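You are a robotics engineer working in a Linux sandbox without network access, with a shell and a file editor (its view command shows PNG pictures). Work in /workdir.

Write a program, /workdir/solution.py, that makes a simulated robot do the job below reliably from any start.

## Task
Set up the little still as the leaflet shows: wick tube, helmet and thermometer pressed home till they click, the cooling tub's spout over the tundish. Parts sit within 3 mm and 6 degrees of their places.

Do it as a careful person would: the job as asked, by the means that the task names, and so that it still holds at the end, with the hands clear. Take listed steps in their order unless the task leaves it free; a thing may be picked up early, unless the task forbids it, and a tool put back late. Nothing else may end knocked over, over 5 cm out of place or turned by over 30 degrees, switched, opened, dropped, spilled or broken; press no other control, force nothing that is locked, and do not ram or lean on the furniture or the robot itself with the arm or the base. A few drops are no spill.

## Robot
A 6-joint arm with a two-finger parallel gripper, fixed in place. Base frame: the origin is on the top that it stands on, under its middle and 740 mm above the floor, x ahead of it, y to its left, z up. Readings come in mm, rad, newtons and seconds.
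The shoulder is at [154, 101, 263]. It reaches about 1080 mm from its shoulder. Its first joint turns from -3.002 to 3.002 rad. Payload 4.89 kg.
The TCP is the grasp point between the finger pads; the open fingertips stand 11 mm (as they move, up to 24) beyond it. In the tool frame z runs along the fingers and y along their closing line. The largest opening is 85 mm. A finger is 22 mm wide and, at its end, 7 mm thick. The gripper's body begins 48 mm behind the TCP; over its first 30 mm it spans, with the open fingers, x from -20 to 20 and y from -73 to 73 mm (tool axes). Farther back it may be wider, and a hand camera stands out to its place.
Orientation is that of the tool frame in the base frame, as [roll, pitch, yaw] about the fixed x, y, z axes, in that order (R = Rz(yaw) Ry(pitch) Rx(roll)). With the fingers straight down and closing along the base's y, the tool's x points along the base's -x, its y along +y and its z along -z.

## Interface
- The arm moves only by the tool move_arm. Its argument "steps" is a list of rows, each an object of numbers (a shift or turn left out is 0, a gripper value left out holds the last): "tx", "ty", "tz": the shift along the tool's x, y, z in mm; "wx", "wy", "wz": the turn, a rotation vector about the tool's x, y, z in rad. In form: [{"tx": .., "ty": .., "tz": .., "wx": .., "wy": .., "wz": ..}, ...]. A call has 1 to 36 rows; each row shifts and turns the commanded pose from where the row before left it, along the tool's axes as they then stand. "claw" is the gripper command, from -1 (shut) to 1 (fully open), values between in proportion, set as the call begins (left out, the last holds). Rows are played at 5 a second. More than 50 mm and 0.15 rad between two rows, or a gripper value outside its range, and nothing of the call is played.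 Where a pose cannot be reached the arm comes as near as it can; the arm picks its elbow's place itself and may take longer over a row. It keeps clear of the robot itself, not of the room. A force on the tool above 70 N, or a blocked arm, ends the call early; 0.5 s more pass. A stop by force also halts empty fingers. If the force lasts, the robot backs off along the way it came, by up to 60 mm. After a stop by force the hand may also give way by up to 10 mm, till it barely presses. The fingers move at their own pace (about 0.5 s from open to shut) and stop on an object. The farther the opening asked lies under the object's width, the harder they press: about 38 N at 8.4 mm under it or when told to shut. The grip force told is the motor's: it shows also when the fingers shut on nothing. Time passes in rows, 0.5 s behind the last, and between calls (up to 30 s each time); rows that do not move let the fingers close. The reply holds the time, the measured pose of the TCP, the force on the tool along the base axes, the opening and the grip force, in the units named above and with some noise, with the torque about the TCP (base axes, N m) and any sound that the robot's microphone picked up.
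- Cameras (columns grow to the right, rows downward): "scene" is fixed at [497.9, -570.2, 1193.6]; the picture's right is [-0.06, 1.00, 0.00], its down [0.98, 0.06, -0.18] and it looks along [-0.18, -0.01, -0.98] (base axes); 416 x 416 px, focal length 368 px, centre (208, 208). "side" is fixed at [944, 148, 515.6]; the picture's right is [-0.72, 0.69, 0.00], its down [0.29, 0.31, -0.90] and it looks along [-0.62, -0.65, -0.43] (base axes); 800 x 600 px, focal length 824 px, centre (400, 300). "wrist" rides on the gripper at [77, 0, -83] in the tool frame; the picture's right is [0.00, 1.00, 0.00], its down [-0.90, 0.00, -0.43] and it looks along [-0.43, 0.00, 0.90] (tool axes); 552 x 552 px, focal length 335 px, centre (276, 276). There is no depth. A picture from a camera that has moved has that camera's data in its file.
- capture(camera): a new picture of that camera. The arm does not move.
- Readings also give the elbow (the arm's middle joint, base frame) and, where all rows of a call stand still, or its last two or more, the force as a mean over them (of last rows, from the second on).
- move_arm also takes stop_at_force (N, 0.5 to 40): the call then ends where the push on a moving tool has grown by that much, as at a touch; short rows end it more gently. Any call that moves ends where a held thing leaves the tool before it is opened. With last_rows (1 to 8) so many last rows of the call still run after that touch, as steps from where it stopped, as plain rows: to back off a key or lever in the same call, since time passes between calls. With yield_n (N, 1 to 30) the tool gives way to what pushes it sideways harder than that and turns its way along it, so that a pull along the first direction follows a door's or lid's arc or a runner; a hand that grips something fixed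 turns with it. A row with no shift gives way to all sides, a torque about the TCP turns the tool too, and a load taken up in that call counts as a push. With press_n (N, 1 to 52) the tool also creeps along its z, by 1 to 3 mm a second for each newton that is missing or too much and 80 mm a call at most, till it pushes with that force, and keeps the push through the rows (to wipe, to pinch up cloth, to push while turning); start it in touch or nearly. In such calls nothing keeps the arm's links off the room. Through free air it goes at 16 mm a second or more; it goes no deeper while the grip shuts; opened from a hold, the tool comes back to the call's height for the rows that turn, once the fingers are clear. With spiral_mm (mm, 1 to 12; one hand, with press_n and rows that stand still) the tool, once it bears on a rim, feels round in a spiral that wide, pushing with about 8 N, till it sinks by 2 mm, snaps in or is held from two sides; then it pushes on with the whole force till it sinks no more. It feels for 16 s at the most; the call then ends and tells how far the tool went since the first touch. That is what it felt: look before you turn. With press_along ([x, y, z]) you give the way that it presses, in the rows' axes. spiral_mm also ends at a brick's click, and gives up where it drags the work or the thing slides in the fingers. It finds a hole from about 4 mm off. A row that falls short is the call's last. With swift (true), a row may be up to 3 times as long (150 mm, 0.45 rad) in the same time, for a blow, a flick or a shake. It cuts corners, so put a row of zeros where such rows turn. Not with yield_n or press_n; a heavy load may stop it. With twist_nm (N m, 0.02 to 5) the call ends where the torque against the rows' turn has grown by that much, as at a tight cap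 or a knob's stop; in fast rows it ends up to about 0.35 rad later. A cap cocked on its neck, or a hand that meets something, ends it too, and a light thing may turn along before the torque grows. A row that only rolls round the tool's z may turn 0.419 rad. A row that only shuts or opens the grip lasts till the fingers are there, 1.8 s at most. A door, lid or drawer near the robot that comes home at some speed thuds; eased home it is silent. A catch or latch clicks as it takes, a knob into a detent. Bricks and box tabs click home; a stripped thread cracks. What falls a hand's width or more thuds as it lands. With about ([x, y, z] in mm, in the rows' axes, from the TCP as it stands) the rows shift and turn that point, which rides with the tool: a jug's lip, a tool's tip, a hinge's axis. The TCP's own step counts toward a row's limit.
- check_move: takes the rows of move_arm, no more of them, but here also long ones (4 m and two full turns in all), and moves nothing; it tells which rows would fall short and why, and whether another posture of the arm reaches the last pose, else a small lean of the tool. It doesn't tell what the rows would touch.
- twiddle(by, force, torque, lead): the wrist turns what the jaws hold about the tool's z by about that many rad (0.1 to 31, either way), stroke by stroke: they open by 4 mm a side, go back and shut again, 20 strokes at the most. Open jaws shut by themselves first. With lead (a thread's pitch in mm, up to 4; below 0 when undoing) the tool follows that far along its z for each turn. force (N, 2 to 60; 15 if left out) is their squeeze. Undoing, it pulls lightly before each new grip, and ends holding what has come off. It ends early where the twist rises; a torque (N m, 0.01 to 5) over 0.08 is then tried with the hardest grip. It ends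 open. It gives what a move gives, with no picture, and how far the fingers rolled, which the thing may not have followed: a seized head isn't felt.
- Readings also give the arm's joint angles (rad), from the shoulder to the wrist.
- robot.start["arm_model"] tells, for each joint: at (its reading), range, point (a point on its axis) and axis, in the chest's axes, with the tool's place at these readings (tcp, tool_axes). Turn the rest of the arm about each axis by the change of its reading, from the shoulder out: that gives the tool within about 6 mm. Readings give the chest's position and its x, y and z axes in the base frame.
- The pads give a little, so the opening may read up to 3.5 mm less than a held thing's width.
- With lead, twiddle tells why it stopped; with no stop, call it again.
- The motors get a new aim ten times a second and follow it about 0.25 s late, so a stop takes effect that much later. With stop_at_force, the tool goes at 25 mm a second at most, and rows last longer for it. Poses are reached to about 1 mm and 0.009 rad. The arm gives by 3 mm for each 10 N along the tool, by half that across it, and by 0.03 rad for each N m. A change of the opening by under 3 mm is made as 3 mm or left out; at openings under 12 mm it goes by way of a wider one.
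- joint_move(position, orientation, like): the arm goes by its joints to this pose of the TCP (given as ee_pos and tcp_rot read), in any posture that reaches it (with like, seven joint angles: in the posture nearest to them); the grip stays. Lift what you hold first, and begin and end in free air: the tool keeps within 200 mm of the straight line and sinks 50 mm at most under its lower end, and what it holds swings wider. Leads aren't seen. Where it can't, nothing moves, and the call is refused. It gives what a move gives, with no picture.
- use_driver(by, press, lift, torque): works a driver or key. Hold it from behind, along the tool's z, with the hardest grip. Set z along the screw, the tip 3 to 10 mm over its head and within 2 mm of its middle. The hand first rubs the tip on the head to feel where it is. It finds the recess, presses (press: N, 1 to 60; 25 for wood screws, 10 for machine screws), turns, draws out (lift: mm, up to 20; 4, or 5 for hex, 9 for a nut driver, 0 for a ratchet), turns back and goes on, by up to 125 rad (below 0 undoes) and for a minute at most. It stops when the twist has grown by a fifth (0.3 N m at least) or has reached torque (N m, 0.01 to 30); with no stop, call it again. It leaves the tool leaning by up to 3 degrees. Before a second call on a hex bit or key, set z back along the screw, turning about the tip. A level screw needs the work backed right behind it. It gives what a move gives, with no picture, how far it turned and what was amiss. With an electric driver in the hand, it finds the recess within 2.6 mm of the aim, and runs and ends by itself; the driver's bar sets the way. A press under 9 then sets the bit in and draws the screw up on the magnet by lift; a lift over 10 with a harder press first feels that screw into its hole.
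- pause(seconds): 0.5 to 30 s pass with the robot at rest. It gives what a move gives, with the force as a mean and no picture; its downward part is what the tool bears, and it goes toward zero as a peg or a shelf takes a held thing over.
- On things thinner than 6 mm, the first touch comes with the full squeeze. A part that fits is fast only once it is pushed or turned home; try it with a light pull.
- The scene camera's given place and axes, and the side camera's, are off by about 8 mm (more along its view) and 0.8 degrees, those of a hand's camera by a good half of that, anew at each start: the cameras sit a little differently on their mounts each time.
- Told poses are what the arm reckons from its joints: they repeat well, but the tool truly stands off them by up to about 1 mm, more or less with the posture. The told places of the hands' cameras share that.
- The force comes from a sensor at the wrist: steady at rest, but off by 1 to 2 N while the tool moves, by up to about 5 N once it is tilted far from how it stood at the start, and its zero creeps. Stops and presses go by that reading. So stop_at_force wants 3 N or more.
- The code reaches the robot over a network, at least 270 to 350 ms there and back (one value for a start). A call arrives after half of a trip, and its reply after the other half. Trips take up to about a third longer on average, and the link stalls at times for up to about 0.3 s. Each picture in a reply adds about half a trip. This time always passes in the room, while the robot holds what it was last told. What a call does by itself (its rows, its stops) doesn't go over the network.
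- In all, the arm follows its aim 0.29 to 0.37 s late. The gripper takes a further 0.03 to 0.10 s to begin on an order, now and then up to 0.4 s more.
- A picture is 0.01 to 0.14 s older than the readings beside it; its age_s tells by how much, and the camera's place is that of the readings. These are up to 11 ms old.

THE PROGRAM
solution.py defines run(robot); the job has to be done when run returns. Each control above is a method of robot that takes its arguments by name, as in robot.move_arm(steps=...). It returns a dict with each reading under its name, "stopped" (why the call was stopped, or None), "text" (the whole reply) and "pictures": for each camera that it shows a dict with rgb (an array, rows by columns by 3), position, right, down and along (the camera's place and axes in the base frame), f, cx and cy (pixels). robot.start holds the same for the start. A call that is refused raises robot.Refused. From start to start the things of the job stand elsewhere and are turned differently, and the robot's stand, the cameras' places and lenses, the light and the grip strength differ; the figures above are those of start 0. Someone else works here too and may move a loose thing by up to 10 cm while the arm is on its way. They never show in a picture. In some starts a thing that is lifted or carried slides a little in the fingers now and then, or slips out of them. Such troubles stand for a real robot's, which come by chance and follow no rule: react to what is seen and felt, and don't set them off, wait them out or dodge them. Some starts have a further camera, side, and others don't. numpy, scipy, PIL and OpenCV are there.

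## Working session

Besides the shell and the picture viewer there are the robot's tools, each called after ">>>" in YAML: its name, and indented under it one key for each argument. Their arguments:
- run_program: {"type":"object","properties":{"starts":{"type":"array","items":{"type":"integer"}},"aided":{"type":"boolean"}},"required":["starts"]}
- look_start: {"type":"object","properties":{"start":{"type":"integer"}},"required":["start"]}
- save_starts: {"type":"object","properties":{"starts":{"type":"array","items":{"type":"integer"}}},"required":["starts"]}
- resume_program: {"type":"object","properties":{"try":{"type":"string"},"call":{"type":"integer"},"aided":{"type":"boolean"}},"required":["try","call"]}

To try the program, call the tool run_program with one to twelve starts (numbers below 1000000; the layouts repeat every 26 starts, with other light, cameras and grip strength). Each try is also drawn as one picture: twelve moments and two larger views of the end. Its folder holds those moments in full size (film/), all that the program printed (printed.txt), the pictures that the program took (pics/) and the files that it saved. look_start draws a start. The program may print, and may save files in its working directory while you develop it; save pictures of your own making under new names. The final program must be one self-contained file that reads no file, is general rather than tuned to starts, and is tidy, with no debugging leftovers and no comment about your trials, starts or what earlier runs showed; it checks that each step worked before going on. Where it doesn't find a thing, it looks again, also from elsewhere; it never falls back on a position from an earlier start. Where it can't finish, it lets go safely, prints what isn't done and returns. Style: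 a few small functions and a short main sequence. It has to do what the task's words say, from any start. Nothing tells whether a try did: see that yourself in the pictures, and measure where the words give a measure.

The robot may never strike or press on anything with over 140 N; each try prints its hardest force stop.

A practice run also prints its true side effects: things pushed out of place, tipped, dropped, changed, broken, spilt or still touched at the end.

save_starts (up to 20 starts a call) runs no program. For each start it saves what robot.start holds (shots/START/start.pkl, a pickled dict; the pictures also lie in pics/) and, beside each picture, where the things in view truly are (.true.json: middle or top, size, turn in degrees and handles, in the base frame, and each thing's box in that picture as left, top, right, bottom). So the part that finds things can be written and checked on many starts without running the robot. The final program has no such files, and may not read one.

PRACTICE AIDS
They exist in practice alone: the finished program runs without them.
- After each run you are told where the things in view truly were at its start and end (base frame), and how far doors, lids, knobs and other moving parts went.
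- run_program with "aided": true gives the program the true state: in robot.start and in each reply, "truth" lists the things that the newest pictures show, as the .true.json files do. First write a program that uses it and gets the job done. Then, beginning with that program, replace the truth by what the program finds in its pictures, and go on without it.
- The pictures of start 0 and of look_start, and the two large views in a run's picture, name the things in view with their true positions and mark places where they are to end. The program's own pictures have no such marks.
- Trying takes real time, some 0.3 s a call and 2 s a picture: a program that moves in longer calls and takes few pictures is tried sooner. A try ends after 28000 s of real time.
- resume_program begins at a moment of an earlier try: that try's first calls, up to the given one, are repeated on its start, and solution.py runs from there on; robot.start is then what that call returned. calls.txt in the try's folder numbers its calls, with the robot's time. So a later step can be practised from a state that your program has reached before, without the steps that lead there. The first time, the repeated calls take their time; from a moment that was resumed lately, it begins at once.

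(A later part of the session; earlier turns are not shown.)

```bash
cd /workdir && cat src/a_head.py src/b_model.py src/c_parts.py
```

```text
"""Sets up the little still in the leaflet's order.

Every part has a surface model. The wrist camera, calibrated on the base board, fits these
models to edges and colours; grasps and paths are chosen clear of everything that was found.
Lengths are in mm, angles in rad, and poses are 4 x 4 matrices in the robot's base frame.
"""
import copy
import itertools
from contextlib import suppress
from dataclasses import dataclass, replace
from functools import lru_cache

import cv2
import numpy as np
from scipy import ndimage
from scipy.optimize import linear_sum_assignment
from scipy.spatial import ConvexHull
from scipy.spatial.transform import Rotation

UP = np.array([0.0, 0.0, 1.0])


class Trouble(Exception):
    """A step did not work out."""


# ---------------------------------------------------------------- poses

def frame(at=(0, 0, 0), turn=(0, 0, 0)):
    """The pose at a point, turned by a rotation vector."""
    pose = np.eye(4)
    pose[:3, :3] = cv2.Rodrigues(np.array(turn, float))[0]
    pose[:3, 3] = at
    return pose


def spin(angle):
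    return frame(turn=(0, 0, angle))


def pitch(angle):
    return frame(turn=(0, angle, 0))


def raised(pose, height):
    return frame((0, 0, height)) @ pose


def backed(tool, distance):
    return tool @ frame((0, 0, -distance))


def apply(pose, points):
    return np.asarray(points) @ pose[:3, :3].T + pose[:3, 3]


def inverse(pose):
    return np.linalg.inv(pose)


def unit(vectors):
    return vectors / (np.linalg.norm(vectors, axis=-1, keepdims=True) + 1e-12)


def turn_between(a, b):
    """The rotation vector from pose a to pose b, in a's axes."""
    return cv2.Rodrigues(a[:3, :3].T @ b[:3, :3])[0].ravel()


def apart(a, b):
    """The distance and the angle between two poses."""
    return np.linalg.norm(a[:3, 3] - b[:3, 3]), np.linalg.norm(turn_between(a, b))


def tilt_of(pose):
    return np.arccos(np.clip(pose[2, 2], -1, 1))


def heading(vector):
    return np.arctan2(vector[1], vector[0])


def wrap(angle, period=2 * np.pi):
    return (angle + period / 2) % period - period / 2


def spread(weights, count):
    """Indices of `count` samples, evenly spread by weight."""
    total = np.cumsum(weights)
    return np.searchsorted(total, (np.arange(count) + 0.5) / count * total[-1])


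# ---------------------------------------------------------------- surface models

WOOD, BROWN, COPPER, BRASS, PALE, GREEN, BLUE, DARK = range(8)


def resample(path, step):
    """Points along a polyline, its corners kept, and the leg that each gap belongs to."""
    path = np.array(path, float)
    counts = np.ceil(np.linalg.norm(np.diff(path, axis=0), axis=1) / step).astype(int)
    points = [np.linspace(a, b, n, endpoint=False) for a, b, n in zip(path, path[1:], counts)]
    return np.vstack(points + [path[-1:]]), np.repeat(np.arange(len(counts)), counts)


def lathe(profile, paint, at=(0, 0, 0), step=0.8):
    """A (radius, height) profile turned round z; `paint` is one colour, or one for each leg."""
    points, legs = resample(profile, step)
    angle = np.linspace(0, 2 * np.pi, max(24, int(2 * np.pi * points[:, 0].max() / step)) + 1)
    radius, height = points[:, :1], points[:, 1:]
    grid = np.dstack([radius * np.cos(angle), radius * np.sin(angle), height + 0 * angle])
    return grid + at, np.broadcast_to(paint, len(profile) - 1)[legs]


def tube(path, radius, paint, across=(0, 1, 0)):
    """A round tube along a path that never runs in the direction `across`."""
    points, _ = resample(path, 0.8)
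    along = unit(np.gradient(points, axis=0))
    u = unit(np.cross(along, across))
    angle = np.linspace(0, 2 * np.pi, 25)[:, None]
    ring = u[:, None] * np.cos(angle) + np.cross(along, u)[:, None] * np.sin(angle)
    return points[:, None] + radius * ring, np.full(len(points) - 1, paint)


def slab(length, width, height, paint, pose=np.eye(4), bevel=0.1, step=2.0):
    """A box that stands on the xy plane of `pose`."""
    half = np.array([length, width]) / 2
    outline, _ = resample(np.array([(1, 1), (-1, 1), (-1, -1), (1, -1), (1, 1)]) * half, step)
    middle = half.min() - 0.1
    rows, _ = resample([(middle, 0), (0, 0), (0, height - bevel), (bevel, height), (middle, height)], step)
    grid = np.array([np.c_[outline * (1 - inset / half), np.full(len(outline), z)] for inset, z in rows])
    return apply(pose, grid), np.full(len(rows) - 1, paint)


def facets(grid, paint):
    """The faces of a closed grid, and its edges with the normals on either side."""
    cross = np.cross(grid[:-1, 1:] - grid[1:, :-1], grid[1:, 1:] - grid[:-1, :-1])
    normal = unit(cross)
    paint = np.broadcast_to(paint[:, None], normal.shape[:2])
    centre = (grid[:-1, 1:] + grid[1:, :-1] + grid[1:, 1:] + grid[:-1, :-1]) / 4
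    faces = np.dstack([centre, normal, np.linalg.norm(cross, axis=2) / 2, paint])
    rings = np.dstack([grid[1:-1, :-1], grid[1:-1, 1:], normal[:-1], normal[1:], paint[:-1] != paint[1:]])
    ribs = np.dstack([grid[:-1, :-1], grid[1:, :-1], normal, np.roll(normal, 1, axis=1), 0 * paint])
    edges = np.vstack([rings.reshape(-1, 13), ribs.reshape(-1, 13)])
    marked = (np.sum(edges[:, 6:9] * edges[:, 9:12], axis=1) < 1 - 1e-6) | (edges[:, 12] > 0)
    return faces.reshape(-1, 8), edges[marked].astype(np.float32)


class Shape:
    """A rigid surface: tells its distance, its outline and colours as seen from a point, and what it hides."""

    def __init__(self, *pieces):
        faces, edges = (np.vstack(group) for group in zip(*(facets(*piece) for piece in pieces)))
        self.read_faces(faces)
        self.read_edges(edges)
        self.lugs = self.portion(lambda points: self.distance(apply(spin(2.6), points)) > 1.5)
        self.round = not len(self.lugs.faces)

    def read_faces(self, faces):
        points = faces[:, :3]
        self.middle, self.half = (points.max(0) + points.min(0)) / 2, np.ptp(points, axis=0) / 2
        self.centroid = np.average(points, axis=0, weights=faces[:, 6])
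        self.reach = np.linalg.norm(points - self.middle, axis=1).max()
        self.hull = points[ConvexHull(points).vertices]
        self.spacing = 2 + self.reach / 30
        spaced = np.unique((points // self.spacing) @ (1e6, 1e3, 1), return_index=True)[1]
        self.cloud, self.cloud_paints = points[spaced], faces[spaced, 7].astype(int)
        shuffled = faces[np.random.default_rng(0).permutation(len(faces))]
        paints = shuffled[:, 7].astype(int)
        self.faces = shuffled[spread(shuffled[:, 6] / np.sqrt(np.bincount(paints, shuffled[:, 6])[paints]), 400)]
        self.grain = max(1.0, self.reach / 75)
        self.low = points.min(0) - 8 * self.grain
        cells = np.rint((points - self.low) / self.grain).astype(int)
        self.solid = np.zeros(cells.max(0) + 9, bool)
        self.solid[tuple(cells.T)] = True
        self.field = ndimage.distance_transform_edt(~self.solid, self.grain).astype(np.float32)

    def read_edges(self, edges):
        self.at = (edges[:, :3] + edges[:, 3:6]) / 2
        self.run = edges[:, 3:6] - edges[:, :3]
        self.sides = np.stack([edges[:, 6:9], edges[:, 9:12]])
        self.planes = np.sum(self.sides * self.at, axis=2)
        self.crease = (np.sum(self.sides[0] * self.sides[1], axis=1) < 0.85) | (edges[:, 12] > 0)

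    def portion(self, wanted):
        """The same solid, with only the outline and the faces at the wanted points."""
        part, keep = copy.copy(self), wanted(self.at)
        part.at, part.run, part.crease = self.at[keep], self.run[keep], self.crease[keep]
        part.sides, part.planes = self.sides[:, keep], self.planes[:, keep]
        part.faces = self.faces[wanted(self.faces[:, :3])]
        return part

    def distance(self, points):
        """How far points lie from the surface. This and the next methods work in the shape's own frame."""
        cells = (points - self.low) / self.grain
        inside = np.clip(cells, 0, np.subtract(self.solid.shape, 1))
        beyond = np.linalg.norm(cells - inside, axis=1) * self.grain
        return np.hypot(ndimage.map_coordinates(self.field, inside.T, order=1), beyond)

    def hides(self, points, eye):
        """Which points lie behind the surface."""
        rays = eye - points + 1e-6
        walls = (self.middle + np.outer((-1, 1), self.half + self.grain)[:, None] - points) / rays
        first, last = walls.min(axis=0).max(axis=1, initial=0), walls.max(axis=0).min(axis=1, initial=1)
        hidden = first < last
        if hidden.any():
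            starts = (points + first[:, None] * rays - self.low)[hidden] / self.grain + 0.5
            runs = ((last - first)[:, None] * rays)[hidden] / self.grain
            shares = np.linspace(0, 1, int(np.abs(runs).max() / 0.6) + 2, dtype=np.float32)[1:, None, None]
            cells = (starts.T.astype(np.float32) + shares * runs.T.astype(np.float32)).astype(np.int32)
            hidden[hidden] = self.solid[cells[:, 0], cells[:, 1], cells[:, 2]].any(axis=0)
        return hidden

    def outline(self, eye, count):
        """Points and directions along the rims and limbs that show."""
        front = self.sides @ eye.astype(np.float32) > self.planes
        drawn = np.flatnonzero((front[0] != front[1]) | (self.crease & front[0]))
        drawn = drawn[spread(np.linalg.norm(self.run[drawn], axis=1), count)] if len(drawn) else drawn
        lifted = self.at[drawn] + 1.5 * self.grain * unit(self.sides[0, drawn] + self.sides[1, drawn])
        drawn = drawn[~self.hides(lifted, eye)]
        return self.at[drawn], unit(self.run[drawn])

    def patches(self, eye, up, count):
        """Points and paints on the faces that show, but for pale walls: they mirror the table."""
        faces = self.faces[:count]
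        facing = np.sum(faces[:, 3:6] * unit(eye - faces[:, :3]), axis=1)
        faces = faces[(facing > 0.3) & ((faces[:, 7] != PALE) | (faces[:, 3:6] @ up > 0.3))]
        faces = faces[~self.hides(faces[:, :3] + 1.5 * self.grain * faces[:, 3:6], eye)]
        return faces[:, :3], faces[:, 7].astype(int)


# ---------------------------------------------------------------- the still's parts

ROUND = 24
BURNER_RING, PEDESTAL, FLASK_RING = (-72.5, 12.8, 0), (87.5, 12.8, 0), (87.5, -47.2, 0)


def ring(inner, outer, low, high, paint, at=(0, 0, 0), chamfer=1.0):
    profile = [(outer, low), (outer, high), (inner + chamfer, high), (inner, high - chamfer), (inner, low)]
    return lathe(profile, paint, at)


def threefold(radius):
    return [(radius * np.cos(a), radius * np.sin(a), 0) for a in np.radians((90, 210, 330))]


def board_shape():
    screws = [lathe([(4.1, 16), (4.1, 17.7), (0, 17.7)], PALE, (x, y, 0)) for x in (-125.6, 125.6) for y in (-65.5, 65.5)]
    sockets = [ring(3.8, 7.9, 16, 25, BRASS, np.add(at, BURNER_RING)) for at in threefold(46)]
    pedestal = lathe([(20.8, 16), (12.7, 28), (12.7, 88.4), (33.6, 88.4), (33.6, 99), (31.1, 99), (29.6, 97.5),
                      (29.6, 92.3), (0, 92.3)], [BROWN] * 2 + [BRASS] * 6, PEDESTAL)
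    return Shape(slab(274.5, 153.6, 16.2, BROWN, bevel=1.2), pedestal, *screws, *sockets,
                 ring(23.1, 27, 16, 22, BRASS, BURNER_RING), ring(19.4, 23.1, 16, 22, BRASS, FLASK_RING))


def rack_shape():
    sockets = [ring(outer - 4.5, outer, 8, top, WOOD, (x, -59.8, 0))
               for x, outer, top in ((-4, 7.2, 19), (51, 8.9, 13), (101, 8.4, 19), (169, 8.2, 18.5))]
    return Shape(slab(219, 105, 8, WOOD, frame((86, -32, 0)), 0.5, 1.5), *sockets,
                 ring(5, 9.7, 8, 58, WOOD), ring(5, 9.7, 8, 27.5, WOOD, (160, 0, 0)))


def leaflet_shape():
    sheet = frame((0, -96.5, 0), (1.135, 0, 0)) @ frame((0, 146, -2))
    plan = slab(110, 66, 1, COPPER, sheet @ frame((141, -97.5, 2)), step=3)
    return Shape(slab(420, 292, 2, PALE, sheet, step=3), slab(420, 193, 2, PALE, step=3), plan)


def stand_shape():
    """The robot's own plate, foot and mast."""
    return Shape(slab(290, 456, 100, DARK, frame((12, 0, 0)), step=5),
                 lathe([(85, 100), (85, 340), (0, 340)], DARK, (60, 0, 0), step=5),
                 lathe([(27, 100), (27, 800), (0, 800)], DARK, (-85, -180, 0), step=5))


def wall_shape():
    return Shape(slab(2000, 20, 700, PALE, step=12))


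def burner_shape():
    return Shape(lathe([(0, 0), (21, 0), (22, 1), (22, 20), (9.6, 26.5), (9.6, 31), (5.5, 31), (4.5, 29.6),
                        (4.5, 24), (0, 24)], PALE))


def wick_shape():
    return Shape(lathe([(0, 0), (3, 0), (4, 1), (4, 5.4), (8, 5.4), (8, 14.8), (2.8, 14.8), (2.8, 19), (0, 19)],
                       [BRASS] * 6 + [PALE] * 2, step=0.5))


def trivet_shape():
    legs = [lathe([(0, 0), (2, 0), (3, 1), (3, 62)], DARK, at) for at in threefold(46)]
    return Shape(lathe([(37, 62), (50, 62), (50, 70), (39, 70), (37, 68), (37, 62)], DARK), *legs)


def boiler_shape():
    return Shape(lathe([(0, 0), (34, 0), (36, 2), (36, 6), (45.5, 6), (49, 16), (49, 24.4), (49.6, 25), (49, 25.6),
                        (48.5, 36), (42, 48), (28, 57), (28, 72), (24.5, 72), (23, 70.5), (23, 54), (20, 54),
                        (20, 40), (0, 20)], COPPER))


def sieve_shape():
    return Shape(lathe([(0, 0), (22, 0), (22, 3), (2.9, 3), (2.9, 20.4), (6, 20.4), (6, 31), (0, 31)], PALE))


def helmet_shape():
    return Shape(lathe([(0, 0), (21, 0), (22.4, 1.5), (22.4, 8), (25, 8), (28.5, 16), (29.6, 24), (27.5, 34),
                        (21.8, 44.2), (10.1, 52.5), (10.1, 70), (8, 70), (5, 66.8), (5, 52), (0, 52)],
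                       [COPPER] * 9 + [BRASS] * 5))


def flask_shape():
    return Shape(lathe([(0, 0), (17.8, 0), (18, 1.5), (18, 26), (9, 36.3), (9, 44), (4.8, 44), (4.8, 30), (0, 30)], GREEN))


def tundish_shape():
    return Shape(lathe([(0, 0), (2.7, 0), (3.7, 1.5), (3.7, 12.8), (15.2, 22.6), (15.2, 31.1), (13.3, 31.1),
                        (13.3, 23.5), (1.7, 12.3), (0, 12.3)], [PALE] * 5 + [BLUE] + [PALE] * 3, step=0.6))


def tub_shape():
    body = lathe([(0, 0), (28, 0), (29, 1), (29, 68), (26.9, 68), (26.9, 6), (26.3, 4.3), (25, 3.3), (23, 3), (0, 3)],
                 [PALE] * 4 + [BLUE] * 5)
    spout = tube([(29, 0, 16.2), (54.6, 0, 14.8), (58.4, 0, 13.3), (59.8, 0, 10), (59.8, 0, 5.2)], 3, BRASS)
    return Shape(body, spout, ring(3.5, 8.5, 3, 10.5, BRASS, chamfer=2.4))


def worm_shape():
    turns = np.linspace(0, 4, 49)
    helix = np.c_[18.1 * np.cos(2 * np.pi * turns), 18.1 * np.sin(2 * np.pi * turns), 13.6 + 9.9 * turns]
    collar = lathe([(0, 58), (3, 58), (3, 63.3), (10.1, 63.3), (10.1, 84), (8, 84), (5, 80.8), (5, 66), (0, 66)],
                   [COPPER] * 2 + [BRASS] * 6)
    return Shape(collar, tube([(0, 0, 10.8), *helix, (0, 0, 58.5)], 2.8, COPPER, UP),
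                 lathe([(0, 0), (2, 0), (3, 1), (3, 12), (0, 13)], COPPER))


def pipe_shape():
    head = lathe([(0, 0), (3.5, 0), (4.3, 1), (4.3, 32.5), (7.5, 32.5), (7.5, 57.5), (4, 57.5), (2.5, 55.8),
                  (2.5, 46.5), (0, 46.5)], [COPPER] * 3 + [BRASS] * 6)
    bend = [(6, 0, 38.8), (60, 0, 42.7), (150.8, 0, 22.7), (156.5, 0, 18.5), (160, 0, 10.8), (160, 0, -31.5)]
    return Shape(head, tube(bend, 4.35, COPPER))


def thermometer_shape():
    return Shape(lathe([(0, 0), (1.4, 0), (2, 0.8), (2, 11), (14, 14), (14, 24), (0, 24)], PALE, step=0.6))


@dataclass(eq=False)
class Thing:
    """Something on the table; for a part, also how it is held and where it belongs."""
    name: str
    shape: Shape
    grips: list = ()            # (pose whose y is the closing line, width, drawback)
    base: "Thing" = None        # what it is put on
    seat: tuple = (0, 0, 0)     # where its foot belongs, in the base's frame
    entry: float = 0.0          # how deep it sinks into its seat
    slack: float = 3.0          # if it first bears higher over its seat than this, it is on a rim
    fold: int = ROUND           # in how many turns about its axis it fits
    facing: float = 0.0         # its turn on its base
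    bridges_to: "Thing" = None  # what takes its other end
    clicks: bool = False
    top: float = 0.0            # the height of its flat top, if parts may lie on it
    pose: np.ndarray = None

    @property
    def middle(self):
        return apply(self.pose, self.shape.middle)

    @property
    def crown(self):
        """The top of its axis, in its own frame."""
        return UP * (self.shape.middle[2] + self.shape.half[2])

    @property
    def home(self):
        """The pose in which it belongs."""
        at = apply(self.base.pose, self.seat)
        toward = self.bridges_to.pose[:3, 3] - at if self.bridges_to else self.base.pose[:3, 0]
        return frame(at) @ spin(heading(toward) + self.facing)

    def likenesses(self, pose):
        """The poses that are as good as this one."""
        return np.array([pose @ spin(2 * np.pi * k / self.fold) for k in range(self.fold)])

    def nearest(self, pose, wanted):
        """Of the poses that are as good as this one, the one nearest to the wanted one."""
        turn = heading((inverse(pose) @ wanted)[:3, 0])
        return pose @ spin(turn if self.fold == ROUND else turn - wrap(turn, 2 * np.pi / self.fold))


def waist(height, width, drawback=0.0, turn=0.0):
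    """A grip across a part's axis."""
    return frame((0, 0, height), (0, 0, turn)), width, drawback


def still_parts(board):
    """The parts in the leaflet's order."""
    circle = np.radians(np.arange(0, 360, 15))
    on_ring = [(spin(turn) @ frame((0, 42.8, 66)) @ spin(flip), 14.5, 0) for turn in circle[:8] for flip in (0, np.pi)]
    spout_in_sight = [waist(54, 58, 1.5 + 1.5 * np.cos(turn), turn) for turn in circle]
    on_bend = [(frame((x, 0, z), (0, 0, flip)) @ frame(turn=(roll, 0, 0)) @ pitch(np.pi / 2), 8.8, 0)
               for x, z in ((62, 42.2), (45, 41.6)) for flip in (0, np.pi) for roll in circle[::6]]
    burner = Thing("burner", burner_shape(), [waist(14, 44)], board, (*BURNER_RING[:2], 16), 6)
    wick = Thing("wick tube", wick_shape(), [waist(9.8, 16)], burner, (0, 0, 26), 5, clicks=True)
    trivet = Thing("trivet", trivet_shape(), on_ring, board, (*BURNER_RING[:2], 16), 9, fold=3)
    boiler = Thing("boiler", boiler_shape(), [waist(66, 56)], trivet, (0, 0, 64), 6)
    sieve = Thing("sieve", sieve_shape(), [waist(26, 12)], boiler, (0, 0, 54), 18)
    helmet = Thing("helmet", helmet_shape(), [waist(62, 20), waist(24, 59, 2)], boiler, (0, 0, 62), 23, 6, clicks=True)
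    flask = Thing("flask", flask_shape(), [waist(19, 36)], board, (*FLASK_RING[:2], 16), 6)
    tundish = Thing("tundish", tundish_shape(), [waist(26, 30)], flask, (0, 0, 30), 14)
    tub = Thing("tub", tub_shape(), spout_in_sight, board, (*PEDESTAL[:2], 92), 7, fold=1, facing=-np.pi / 2)
    worm = Thing("worm", worm_shape(), [waist(75, 20.4), waist(33, 42, 2)], tub, (0, 0, 4), 65)
    pipe = Thing("swan neck", pipe_shape(), on_bend, helmet, (0, 0, 51.5), 18, 6, fold=1, bridges_to=worm)
    thermometer = Thing("thermometer", thermometer_shape(), [waist(19, 28)], pipe, (0, 0, 46.5), 11, 9.5, clicks=True)
    return [burner, wick, trivet, boiler, sieve, helmet, flask, tundish, tub, worm, pipe, thermometer]
```

```bash
cd /workdir && cat src/d_view.py src/e_find.py
```

```text
# ---------------------------------------------------------------- pictures

TWISTS = np.diag([1, 1, 1, 0.03, 0.03, 0.03])
ON_TABLE = TWISTS[[0, 1, 5]]


def packed(image, kind=np.uint8):
    """A map in whole 255ths, to save memory."""
    return np.rint(255 * image).astype(kind)


def sample(image, pixels):
    """Bilinear samples of a packed map at (..., 2) pixel places; 0 outside of it."""
    places = pixels.reshape(-1, pixels.shape[-2], 2).astype(np.float32)
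    values = cv2.remap(image, places, None, cv2.INTER_LINEAR)
    return values.reshape(pixels.shape[:-1] + image.shape[2:]) / np.float32(255)


# For each paint, the mean and the spread of (hue, saturation, brightness) against the table's wood.
TONES = np.array([[(0.01, 0.00, -0.1), (0.03, 0.05, 0.45)],
                  [(0.11, -0.07, -0.35), (0.03, 0.07, 0.35)],
                  [(0.36, 0.28, -0.8), (0.14, 0.17, 0.55)],
                  [(-0.06, 0.45, -0.5), (0.07, 0.22, 0.5)],
                  [(-0.04, -0.25, 0.1), (0.035, 0.07, 0.4)],
                  [(-0.55, 0.12, -0.5), (0.22, 0.10, 0.5)],
                  [(-0.12, -0.55, -1.0), (0.13, 0.17, 0.6)],
                  [(0.00, -0.22, -1.2), (0.04, 0.11, 0.45)]], np.float32)


def tones(rgb):
    """Hue, saturation and brightness, on scales where light and colour cast only shift them."""
    red, green, blue = np.moveaxis(np.log(rgb + 8), -1, 0)
    return np.stack([red - green - 0.42 * (green - blue), green - blue, (red + green + blue) / 3], axis=-1)


def wood_colour(rgb):
    """The table's colour: of the warm colours that fill much of a picture, the yellowest."""
    pixels = rgb[::2, ::2].reshape(-1, 3).astype(np.float32)
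    red, green, blue = pixels.T
    pixels = pixels[(red < 246) & (green > 60) & (green > 1.2 * blue) & (red > green)]
    hue, saturation, _ = tones(pixels).T
    alike = hue < np.percentile(hue, 40)
    for _ in range(3):
        alike = np.hypot((hue - np.median(hue[alike])) / 0.03, (saturation - np.median(saturation[alike])) / 0.07) < 1
    return np.median(pixels[alike], axis=0)


def paint_map(rgb, wood):
    """How likely each pixel shows each paint; overexposed channels are read as wood would have them."""
    glare = np.clip(1.1 * cv2.medianBlur(rgb[..., 2].copy(), 121), 225, 252)
    rgb = cv2.GaussianBlur(rgb.astype(np.float32), (0, 0), 0.8)
    for channel in (1, 0):
        burnt = (rgb[..., channel] > 246) & (rgb[..., 2] < glare)
        rgb[burnt, channel] = np.maximum(rgb[burnt, channel], rgb[burnt, channel + 1] * wood[channel] / wood[channel + 1])
    shades = tones(rgb) - tones(wood)
    odds = np.dstack([(1 + (shades - mean) ** 2 @ width ** -2 / 8) ** -5.5 / width.prod() for mean, width in TONES])
    return odds / odds.sum(axis=-1, keepdims=True)


def lenient(paints):
    """Glints and reflections mix paints up, so whatever isn't wood counts a little for each of them."""
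    return 0.8 * paints + 0.2 * paints[..., COPPER:].sum(axis=-1, keepdims=True)


def edge_field(rgb):
    """Edge strength, 0 to 1 whatever the contrast, as a vector at twice the edge's angle."""
    lab = cv2.cvtColor(rgb.astype(np.float32) / 255, cv2.COLOR_RGB2Lab)
    lab = np.dstack([cv2.GaussianBlur(lab[..., 0], (0, 0), 0.6), 1.3 * cv2.GaussianBlur(lab[..., 1:], (0, 0), 0.9)])
    gx, gy = (cv2.Scharr(lab, -1, dx, 1 - dx) / 32 for dx in (1, 0))
    field = np.dstack([(gx * gx - gy * gy).sum(2), 2 * (gx * gy).sum(2)])
    size = np.sqrt(np.hypot(field[..., 0], field[..., 1]))
    local = cv2.GaussianBlur(cv2.dilate(size, np.ones((3, 3))), (0, 0), 1.5)
    return field / (local[..., None] ** 2 + 1.5 ** 2)


def hidden(points, eye, things):
    """Which points lie behind any of the things."""
    behind, rays = np.zeros(len(points), bool), unit(eye - points)
    for thing in things:
        away = eye - thing.middle
        if away @ away - np.max(rays @ away) ** 2 < thing.shape.reach ** 2:
            back = inverse(thing.pose)
            behind |= thing.shape.hides(apply(back, points + 2 * rays), apply(back, eye))
    return behind


class View:
    """One picture, with its camera's pose and the maps that models are matched against."""

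    def __init__(self, picture, mount=None, opening=None, wood=None):
        self.rgb, self.focal = picture["rgb"], picture["f"]
        self.centre = np.array([picture["cx"], picture["cy"]]) - 0.5
        self.told = frame(picture["position"])
        self.told[:3, :3] = Rotation.from_matrix(np.transpose([picture[k] for k in ("right", "down", "along")])).as_matrix()
        self.mount = np.eye(4) if mount is None else mount
        self.wood = wood_colour(self.rgb) if wood is None else wood
        self.edges, self.paints = packed(edge_field(self.rgb), np.int16), packed(paint_map(self.rgb, self.wood))
        self.soft_edges = cv2.GaussianBlur(3 * self.edges // 2, (0, 0), 1.0)
        self.free = packed(np.ones(self.rgb.shape[:2]))
        if opening is not None:
            self.blank_hand(opening)

    def blank_hand(self, opening):
        """Takes the gripper out of the picture."""
        for corners in hand_corners(opening, 6):
            pixels = self.pixels(apply(inverse(LENS @ self.mount), corners))
            cv2.fillConvexPoly(self.free, cv2.convexHull(np.clip(pixels, -4000, 4000).astype(np.int32)), 0)
        self.free = cv2.erode(self.free, np.ones((5, 5)))

    @property
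    def pose(self):
        return self.told @ self.mount

    def pixels(self, points):
        """Where points in the camera's own frame show."""
        return self.focal * points[..., :2] / np.maximum(points[..., 2:], 1) + self.centre

    def project(self, points):
        return self.pixels(apply(inverse(self.pose), points))

    def scale(self, point):
        """Pixels to the mm at a point."""
        return self.focal / np.linalg.norm(point - self.pose[:3, 3])

    def open_to(self, points, others):
        """Which points show in this picture, past the gripper and the other things."""
        if not len(points):
            return np.zeros(0, bool)
        return (sample(self.free, self.project(points)[None])[0] > 0.99) & ~hidden(points, self.pose[:3, 3], others)

    def outline(self, shape, pose, others, count):
        """A placed shape's outline points that show, and their normals in the picture."""
        points, runs = shape.outline(apply(inverse(pose), self.pose[:3, 3]), count)
        points, runs = apply(pose, points), runs @ pose[:3, :3].T
        seen = self.open_to(points, others)
        points, runs = points[seen], runs[seen]
        along = unit(self.project(points + 0.1 * runs) - self.project(points))
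        return points, along[:, ::-1] * (1, -1)

    def patches(self, shape, pose, others, count):
        """A placed shape's surface points that show, and their paints."""
        points, paints = shape.patches(apply(inverse(pose), self.pose[:3, 3]), pose[2, :3], count)
        points = apply(pose, points)
        seen = self.open_to(points, others)
        return points[seen], paints[seen]

    def unexplained(self, known):
        """The paint map without the paints that known things account for."""
        paints = self.paints * (self.free[..., None] > 0) / np.float32(255)
        for thing in known:
            pixels = np.rint(self.project(apply(thing.pose, thing.shape.cloud))).astype(int)
            inside = np.all((pixels >= 0) & (pixels < self.free.shape[::-1]), axis=1)
            marks = np.zeros(paints.shape, np.uint8)
            marks[(*pixels[inside].T[::-1], thing.shape.cloud_paints[inside])] = 1
            size = 3 + 2 * int(0.8 * thing.shape.spacing * self.scale(thing.middle))
            paints[cv2.dilate(marks, np.ones((size, size))) > 0] = 0
        return paints


def edge_match(field, pixels, normals):
    """How well the edges at these pixels run across the normals, -1 to 1."""
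    doubled = np.c_[normals[:, 0] ** 2 - normals[:, 1] ** 2, 2 * normals[:, 0] * normals[:, 1]]
    return np.sum(sample(field, pixels) * doubled, axis=-1)


def edge_targets(view, points, normals, span):
    """For each outline point, the best edge within `span` pixels across it, and its strength."""
    offsets = np.linspace(-1.5, 1.5, 25) * span
    pixels = view.project(points)
    match = edge_match(view.edges, pixels + offsets[:, None, None] * normals, normals)
    peaks = (match[1:-1] >= match[:-2]) & (match[1:-1] >= match[2:])
    merit = peaks * match[1:-1] * np.exp(-0.5 * (offsets[1:-1, None] / span) ** 2)
    best, each = merit.argmax(0), np.arange(len(points))
    before, top, after = (match[best + k, each] for k in range(3))
    shift = np.clip(0.5 * (after - before) / (2 * top - before - after + 1e-6), -0.5, 0.5)
    offset = offsets[best + 1] + shift * (offsets[1] - offsets[0])
    return pixels + offset[:, None] * normals, np.clip(merit.max(0), 0, 0.7)


def edge_pairs(shape, pose, views, others, count, span):
    """For each view that shows a shape: (view, outline points, normals, edges found, their strengths)."""
    outlines = [(view, *view.outline(shape, pose, others, count)) for view in views]
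    return [(*outline, *edge_targets(*outline, span)) for outline in outlines if len(outline[1]) > 8]


def robust_step(misses, weights, softness, hold, gone):
    """The parameters that minimise `misses(parameters)`, outliers weighted down.

    `hold` pulls each parameter back to where it was before it had moved by `gone`.
    """
    step = np.zeros(len(gone))
    base = misses(step)
    slope = np.transpose([(misses(0.01 * row) - base) / 0.01 for row in np.eye(len(step))])
    for _ in range(4):
        pull = slope.T * weights / (1 + ((base + slope @ step) / softness) ** 2)
        step = -np.linalg.solve(pull @ slope + np.diag(0.3 + hold + 0 * step), pull @ base + hold * gone)
    return step


def nudged(pose, twist, about):
    """A pose shifted by twist[:3] and turned by twist[3:] (base axes) about a point."""
    return frame(about + twist[:3], twist[3:]) @ frame(-about) @ pose


def fit(shape, pose, views, freedoms, others=(), spans=(4, 3, 2, 1.5, 1, 1), count=300, hold=0.0):
    """Moves a shape onto the pictures' edges; `freedoms` are the twists that it may follow."""
    gone = np.zeros(len(freedoms))
    for span in spans:
        about, pairs = apply(pose, shape.middle), edge_pairs(shape, pose, views, others, count, span)
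        if not pairs:
            break

        def misses(step):
            move = nudged(np.eye(4), step @ freedoms, about)
            return np.concatenate([np.sum((view.project(apply(move, points)) - targets) * normals, axis=1)
                                   for view, points, normals, targets, _ in pairs])

        step = robust_step(misses, np.concatenate([pair[4] for pair in pairs]), span / 2, np.asarray(hold), gone)
        pose, gone = nudged(pose, step @ freedoms, about), gone + step
    return pose


def calibrate(shape, pose, views, spans, others=()):
    """Fits a shape's place on the table together with the camera mount that the views share."""
    mount = views[0].mount
    for span in spans:
        about, pairs = apply(pose, shape.middle), edge_pairs(shape, pose, views, others, 900, span)

        def moved(step):
            return nudged(np.eye(4), step[:3] @ ON_TABLE, about), mount @ frame(step[3:6], step[6:] / 300)

        def misses(step):
            move, seat = moved(step)
            return np.concatenate([np.sum((view.pixels(apply(inverse(view.told @ seat) @ move, points)) - targets) * normals, axis=1)
                                   for view, points, normals, targets, _ in pairs])

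        move, mount = moved(robust_step(misses, np.concatenate([pair[4] for pair in pairs]), span / 2, 0, np.zeros(9)))
        pose = move @ pose
        for view in views:
            view.mount = mount
    return pose, mount


# ---------------------------------------------------------------- finding things

def grid(half_length, half_width, step):
    """Points on the xy plane, in rows and columns."""
    xs, ys = (step * np.arange(-(half // step), half // step + 1) for half in (half_length, half_width))
    return np.dstack([*np.meshgrid(xs, ys), np.zeros((len(ys), len(xs)))])


def floor_under(points, supports):
    """The height of the table, the rack or the board at these points."""
    height = np.zeros(points.shape[:-1])
    for support in supports:
        local = apply(inverse(support.pose), points) - support.shape.middle
        height[np.all(np.abs(local[..., :2]) < support.shape.half[:2], axis=-1)] = support.top
    return height


@lru_cache
def rests(shape):
    """The ways in which a shape can lie on a level top, or very nearly; the upright one first."""
    found = [np.eye(4)]
    tilts = np.radians(np.arange(12, 193, 2))
    for roll in np.radians(np.arange(0, 1 if shape.round else 360, 30)):
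        downs = np.c_[np.sin(tilts), 0 * tilts, -np.cos(tilts)] @ spin(roll)[:3, :3]
        heights = np.max((shape.hull - shape.centroid) @ downs.T, axis=0) + 0.1 * shape.reach * tilts
        lowest = heights == ndimage.minimum_filter1d(heights, 7)
        found += [pitch(tilt) @ spin(roll) for tilt in tilts[3:-3][lowest[3:-3]]]
    return [frame(-apply(pose, shape.middle) * (1, 1, 0) - UP * apply(pose, shape.hull)[:, 2].min()) @ pose for pose in found]


def headings(shape, rest):
    """The turns about the vertical that are worth telling apart."""
    if shape.round and abs(rest[2, 2]) > 0.99:
        return [0.0]
    return np.radians(np.arange(0, 360, 6 if shape.reach > 50 and rest[2, 2] == 1 else 15))


@lru_cache(None)
def marks(shape, up):
    """Some points, with their paints, that show from above or aslant when this axis of the shape is up."""
    aside = unit(np.cross(up, (1, 2, 3)))
    eyes = [1e4 * apply(frame(turn=np.multiply(up, turn)), up + 0.7 * aside) for turn in np.arange(4) * np.pi / 2]
    points, paints = (np.concatenate(group) for group in zip(*(shape.patches(eye, up, 200) for eye in eyes)))
    chosen = spread(np.ones(len(points)), 48)
    return points[chosen], paints[chosen]


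class Clues:
    """How much of each paint the pictures agree on, in level slices over a patch of the table."""

    def __init__(self, views, patch, half_sizes, step, known):
        self.patch, self.step, self.views = patch, step, views
        self.ground = apply(patch, grid(*half_sizes, step))
        self.ground[..., 2] = floor_under(self.ground, [thing for thing in known if thing.top])
        self.maps = [np.dstack([packed(lenient(view.unexplained(known))), view.free]) for view in views]
        self.slices = {}

    def level(self, number):
        if number not in self.slices:
            points = self.ground + UP * number * 2 * self.step
            total = sum(sample(paints, view.project(points)) for view, paints in zip(self.views, self.maps))
            self.slices[number] = np.moveaxis(packed(total[..., :-1] / (total[..., -1:] + 0.5)), -1, 0).copy()
        return self.slices[number]

    def support(self, shape, rest):
        """For every spot, how well the paints there suit a shape that lies this way."""
        points, paints = marks(shape, tuple(rest[2, :3].round(3)))
        cells = np.rint(apply(rest, points) / self.step / (1, 1, 2)).astype(int)
        rows, columns = self.ground.shape[:2]
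        rim = np.abs(cells).max()
        total = np.zeros((rows + 2 * rim, columns + 2 * rim), np.int16)
        for (x, y, z), paint in zip(cells, paints):
            total[rim - y:rim - y + rows, rim - x:rim - x + columns] += self.level(z)[paint]
        total = total[rim:rim + rows, rim:rim + columns] / np.float32(255 * len(cells))
        return packed(np.maximum(total - 0.6 * cv2.blur(total, (3 * rim, 3 * rim)), 0))

    def guesses(self, shape, ways, spots, each=24):
        """For the likeliest spots, the likeliest poses there."""
        ways = [spin(turn) @ way for way in ways for turn in headings(shape, way)]
        maps = np.empty((len(ways), *self.ground.shape[:2]), np.uint8)
        for plane, way in zip(maps, ways):
            plane[:] = self.support(shape, way)
        best, near = maps.max(axis=0), int(shape.reach / self.step / 2) + 1
        least = max(8, best.max() / (spots + 1))
        for _ in range(spots):
            row, column = np.unravel_index(best.argmax(), best.shape)
            if best[row, column] < least:
                return
            window = np.s_[max(row - near, 0):row + near + 1, max(column - near, 0):column + near + 1]
            local = maps[(slice(None), *window)].reshape(len(ways), -1)
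            places = self.ground[window].reshape(-1, 3)[local.argmax(axis=1)]
            yield [frame(places[k] - self.patch[:3, 3]) @ self.patch @ ways[k] for k in np.argsort(local.max(axis=1))[::-1][:each]]
            best[max(row - 2 * near, 0):row + 2 * near + 1, max(column - 2 * near, 0):column + 2 * near + 1] = 0


def agreement(shape, pose, views, others, shifts=np.zeros((1, 3))):
    """How well edges and paints bear a pose out, 0 to 1, for each of the shifts."""
    edges, paints = [np.zeros((len(shifts), 12))], [np.zeros((len(shifts), 4))]
    for view in views:
        points, normals = view.outline(shape, pose, others, 120)
        if len(points):
            edges.append(edge_match(view.soft_edges, view.project(points + shifts[:, None]), normals))
        points, expected = view.patches(shape, pose, others, 100)
        if len(points):
            shown = lenient(sample(view.paints, view.project(points + shifts[:, None])))
            paints.append(shown[:, np.arange(len(points)), expected])
    return np.hstack(edges).mean(axis=1) * (0.3 + 0.7 * np.sqrt(np.hstack(paints).mean(axis=1)))


def best_views(views, point, count=5):
    """The nearest of the views that show a point."""
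    return sorted((view for view in views if view.open_to(point[None], [])[0]), key=lambda view: -view.scale(point))[:count]


def turned(shape, pose, views, others):
    """The pose turned about the shape's own axis, if its spout, legs or coil agree clearly better so."""
    if shape.round:
        return pose
    poses = [pose @ spin(turn) for turn in np.radians(np.arange(0, 360, 4))]
    scores = np.array([agreement(shape.lugs, pose, views, others)[0] for pose in poses])
    return poses[scores.argmax()] if scores.max() > scores[0] + 0.08 else pose


def combed(shape, views, patch, half_sizes, turns):
    """(agreement, pose) of the best of all upright poses on a patch."""
    shifts = grid(30, 30, 5).reshape(-1, 3) @ patch[:3, :3].T
    poses = [patch @ frame(at) @ spin(turn) for at in grid(*half_sizes, 60).reshape(-1, 3) for turn in turns]
    scores = np.array([agreement(shape, pose, views, [], shifts) for pose in poses])
    poses = [fit(shape, frame(shifts[scores[k].argmax()]) @ poses[k], views, ON_TABLE) for k in np.argsort(-scores.max(axis=1))[:8]]
    return max(((agreement(shape, pose, views, [])[0], pose) for pose in poses), key=lambda sighting: sighting[0])


def sightings(shape, clues, known, ways, spots):
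    """(agreement, pose) for the places where a shape may lie in one of these ways, the best first."""
    shifts = grid(3 * clues.step, 3 * clues.step, clues.step / 2).reshape(-1, 3)
    found = []
    for poses in clues.guesses(shape, ways, spots):
        views = best_views(clues.views, apply(poses[0], shape.middle))
        scores = np.array([agreement(shape, pose, views, known, shifts) for pose in poses])
        for k in np.argsort(-scores.max(axis=1))[:3]:
            pose = fit(shape, frame(shifts[scores[k].argmax()]) @ poses[k], views, ON_TABLE, known, (4, 3, 2, 1), 200)
            found.append((agreement(shape, pose, views, known)[0] * (1 if pose[2, 2] > 0.99 else 0.88), pose))
    return sorted(found, key=lambda sighting: -sighting[0])


def all_sightings(parts, clues, known, spots):
    """For each part its upright sightings, and tipped ones too unless an upright one is beyond doubt."""
    hunches = {}
    for part in parts:
        found = sightings(part.shape, clues, known, rests(part.shape)[:1], spots)
        if not found or found[0][0] < (0.7 if part.shape.round else 0.5):
            found += sightings(part.shape, clues, known, rests(part.shape)[1:], spots)
        hunches[part] = sorted(found, key=lambda sighting: -sighting[0])
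    return hunches


def refined(shape, pose, views, others):
    """A closer fit; a tipped thing may also lean and roll, given pictures from two sides."""
    pose = turned(shape, pose, views, others)
    if tilt_of(pose) > 0.1 and len(views) > 1:
        return fit(shape, pose, views, TWISTS, others, count=500, hold=(3, 3, 20, 10, 10, 3))
    return fit(shape, pose, views, ON_TABLE, others, count=500, hold=3)


def collides(shape, pose, things):
    points = apply(pose, shape.cloud)
    return any(np.mean(thing.shape.distance(apply(inverse(thing.pose), points)) < 2.5) > 0.12 for thing in things if not thing.top)


def share_out(hunches):
    """Pairs parts with places so that their sightings agree best on the whole; gives (part, agreement, pose)."""
    places, table = [], {}
    for row, (part, found) in enumerate(hunches.items()):
        for score, pose in found:
            middle = apply(pose, part.shape.middle)[:2]
            column = next((k for k, place in enumerate(places) if np.linalg.norm(place - middle) < 15), len(places))
            places[column:column + 1] = places[column:column + 1] or [middle]
            table.setdefault((row, column), (part, score, pose))
    gains = np.zeros((len(hunches), len(places)))
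    for cell, (_, score, _) in table.items():
        gains[cell] = score
    return [table[cell] for cell in zip(*linear_sum_assignment(gains, maximize=True)) if cell in table]


def identify(parts, views, patch, half_sizes, known, needs):
    """Gives a pose to those of the parts that show well enough on a patch; tells where the others may be."""
    hunches, known = {}, list(known)
    for need, spots in needs:
        missing = [part for part in parts if part.pose is None]
        if missing:
            hunches = all_sightings(missing, Clues(views, patch, half_sizes, 3, known), known, spots)
            for part, score, pose in sorted(share_out(hunches), key=lambda share: -share[0].shape.reach):
                if score > need and not collides(part.shape, pose, known):
                    part.pose = refined(part.shape, pose, best_views(views, apply(pose, part.shape.middle)), known)
                    known.append(part)
    left = [(score, part, pose) for part, found in hunches.items() if part.pose is None for score, pose in found]
    return [apply(pose, part.shape.middle) for _, part, pose in sorted(left, key=lambda hunch: -hunch[0])
            if not collides(part.shape, pose, known)]
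```

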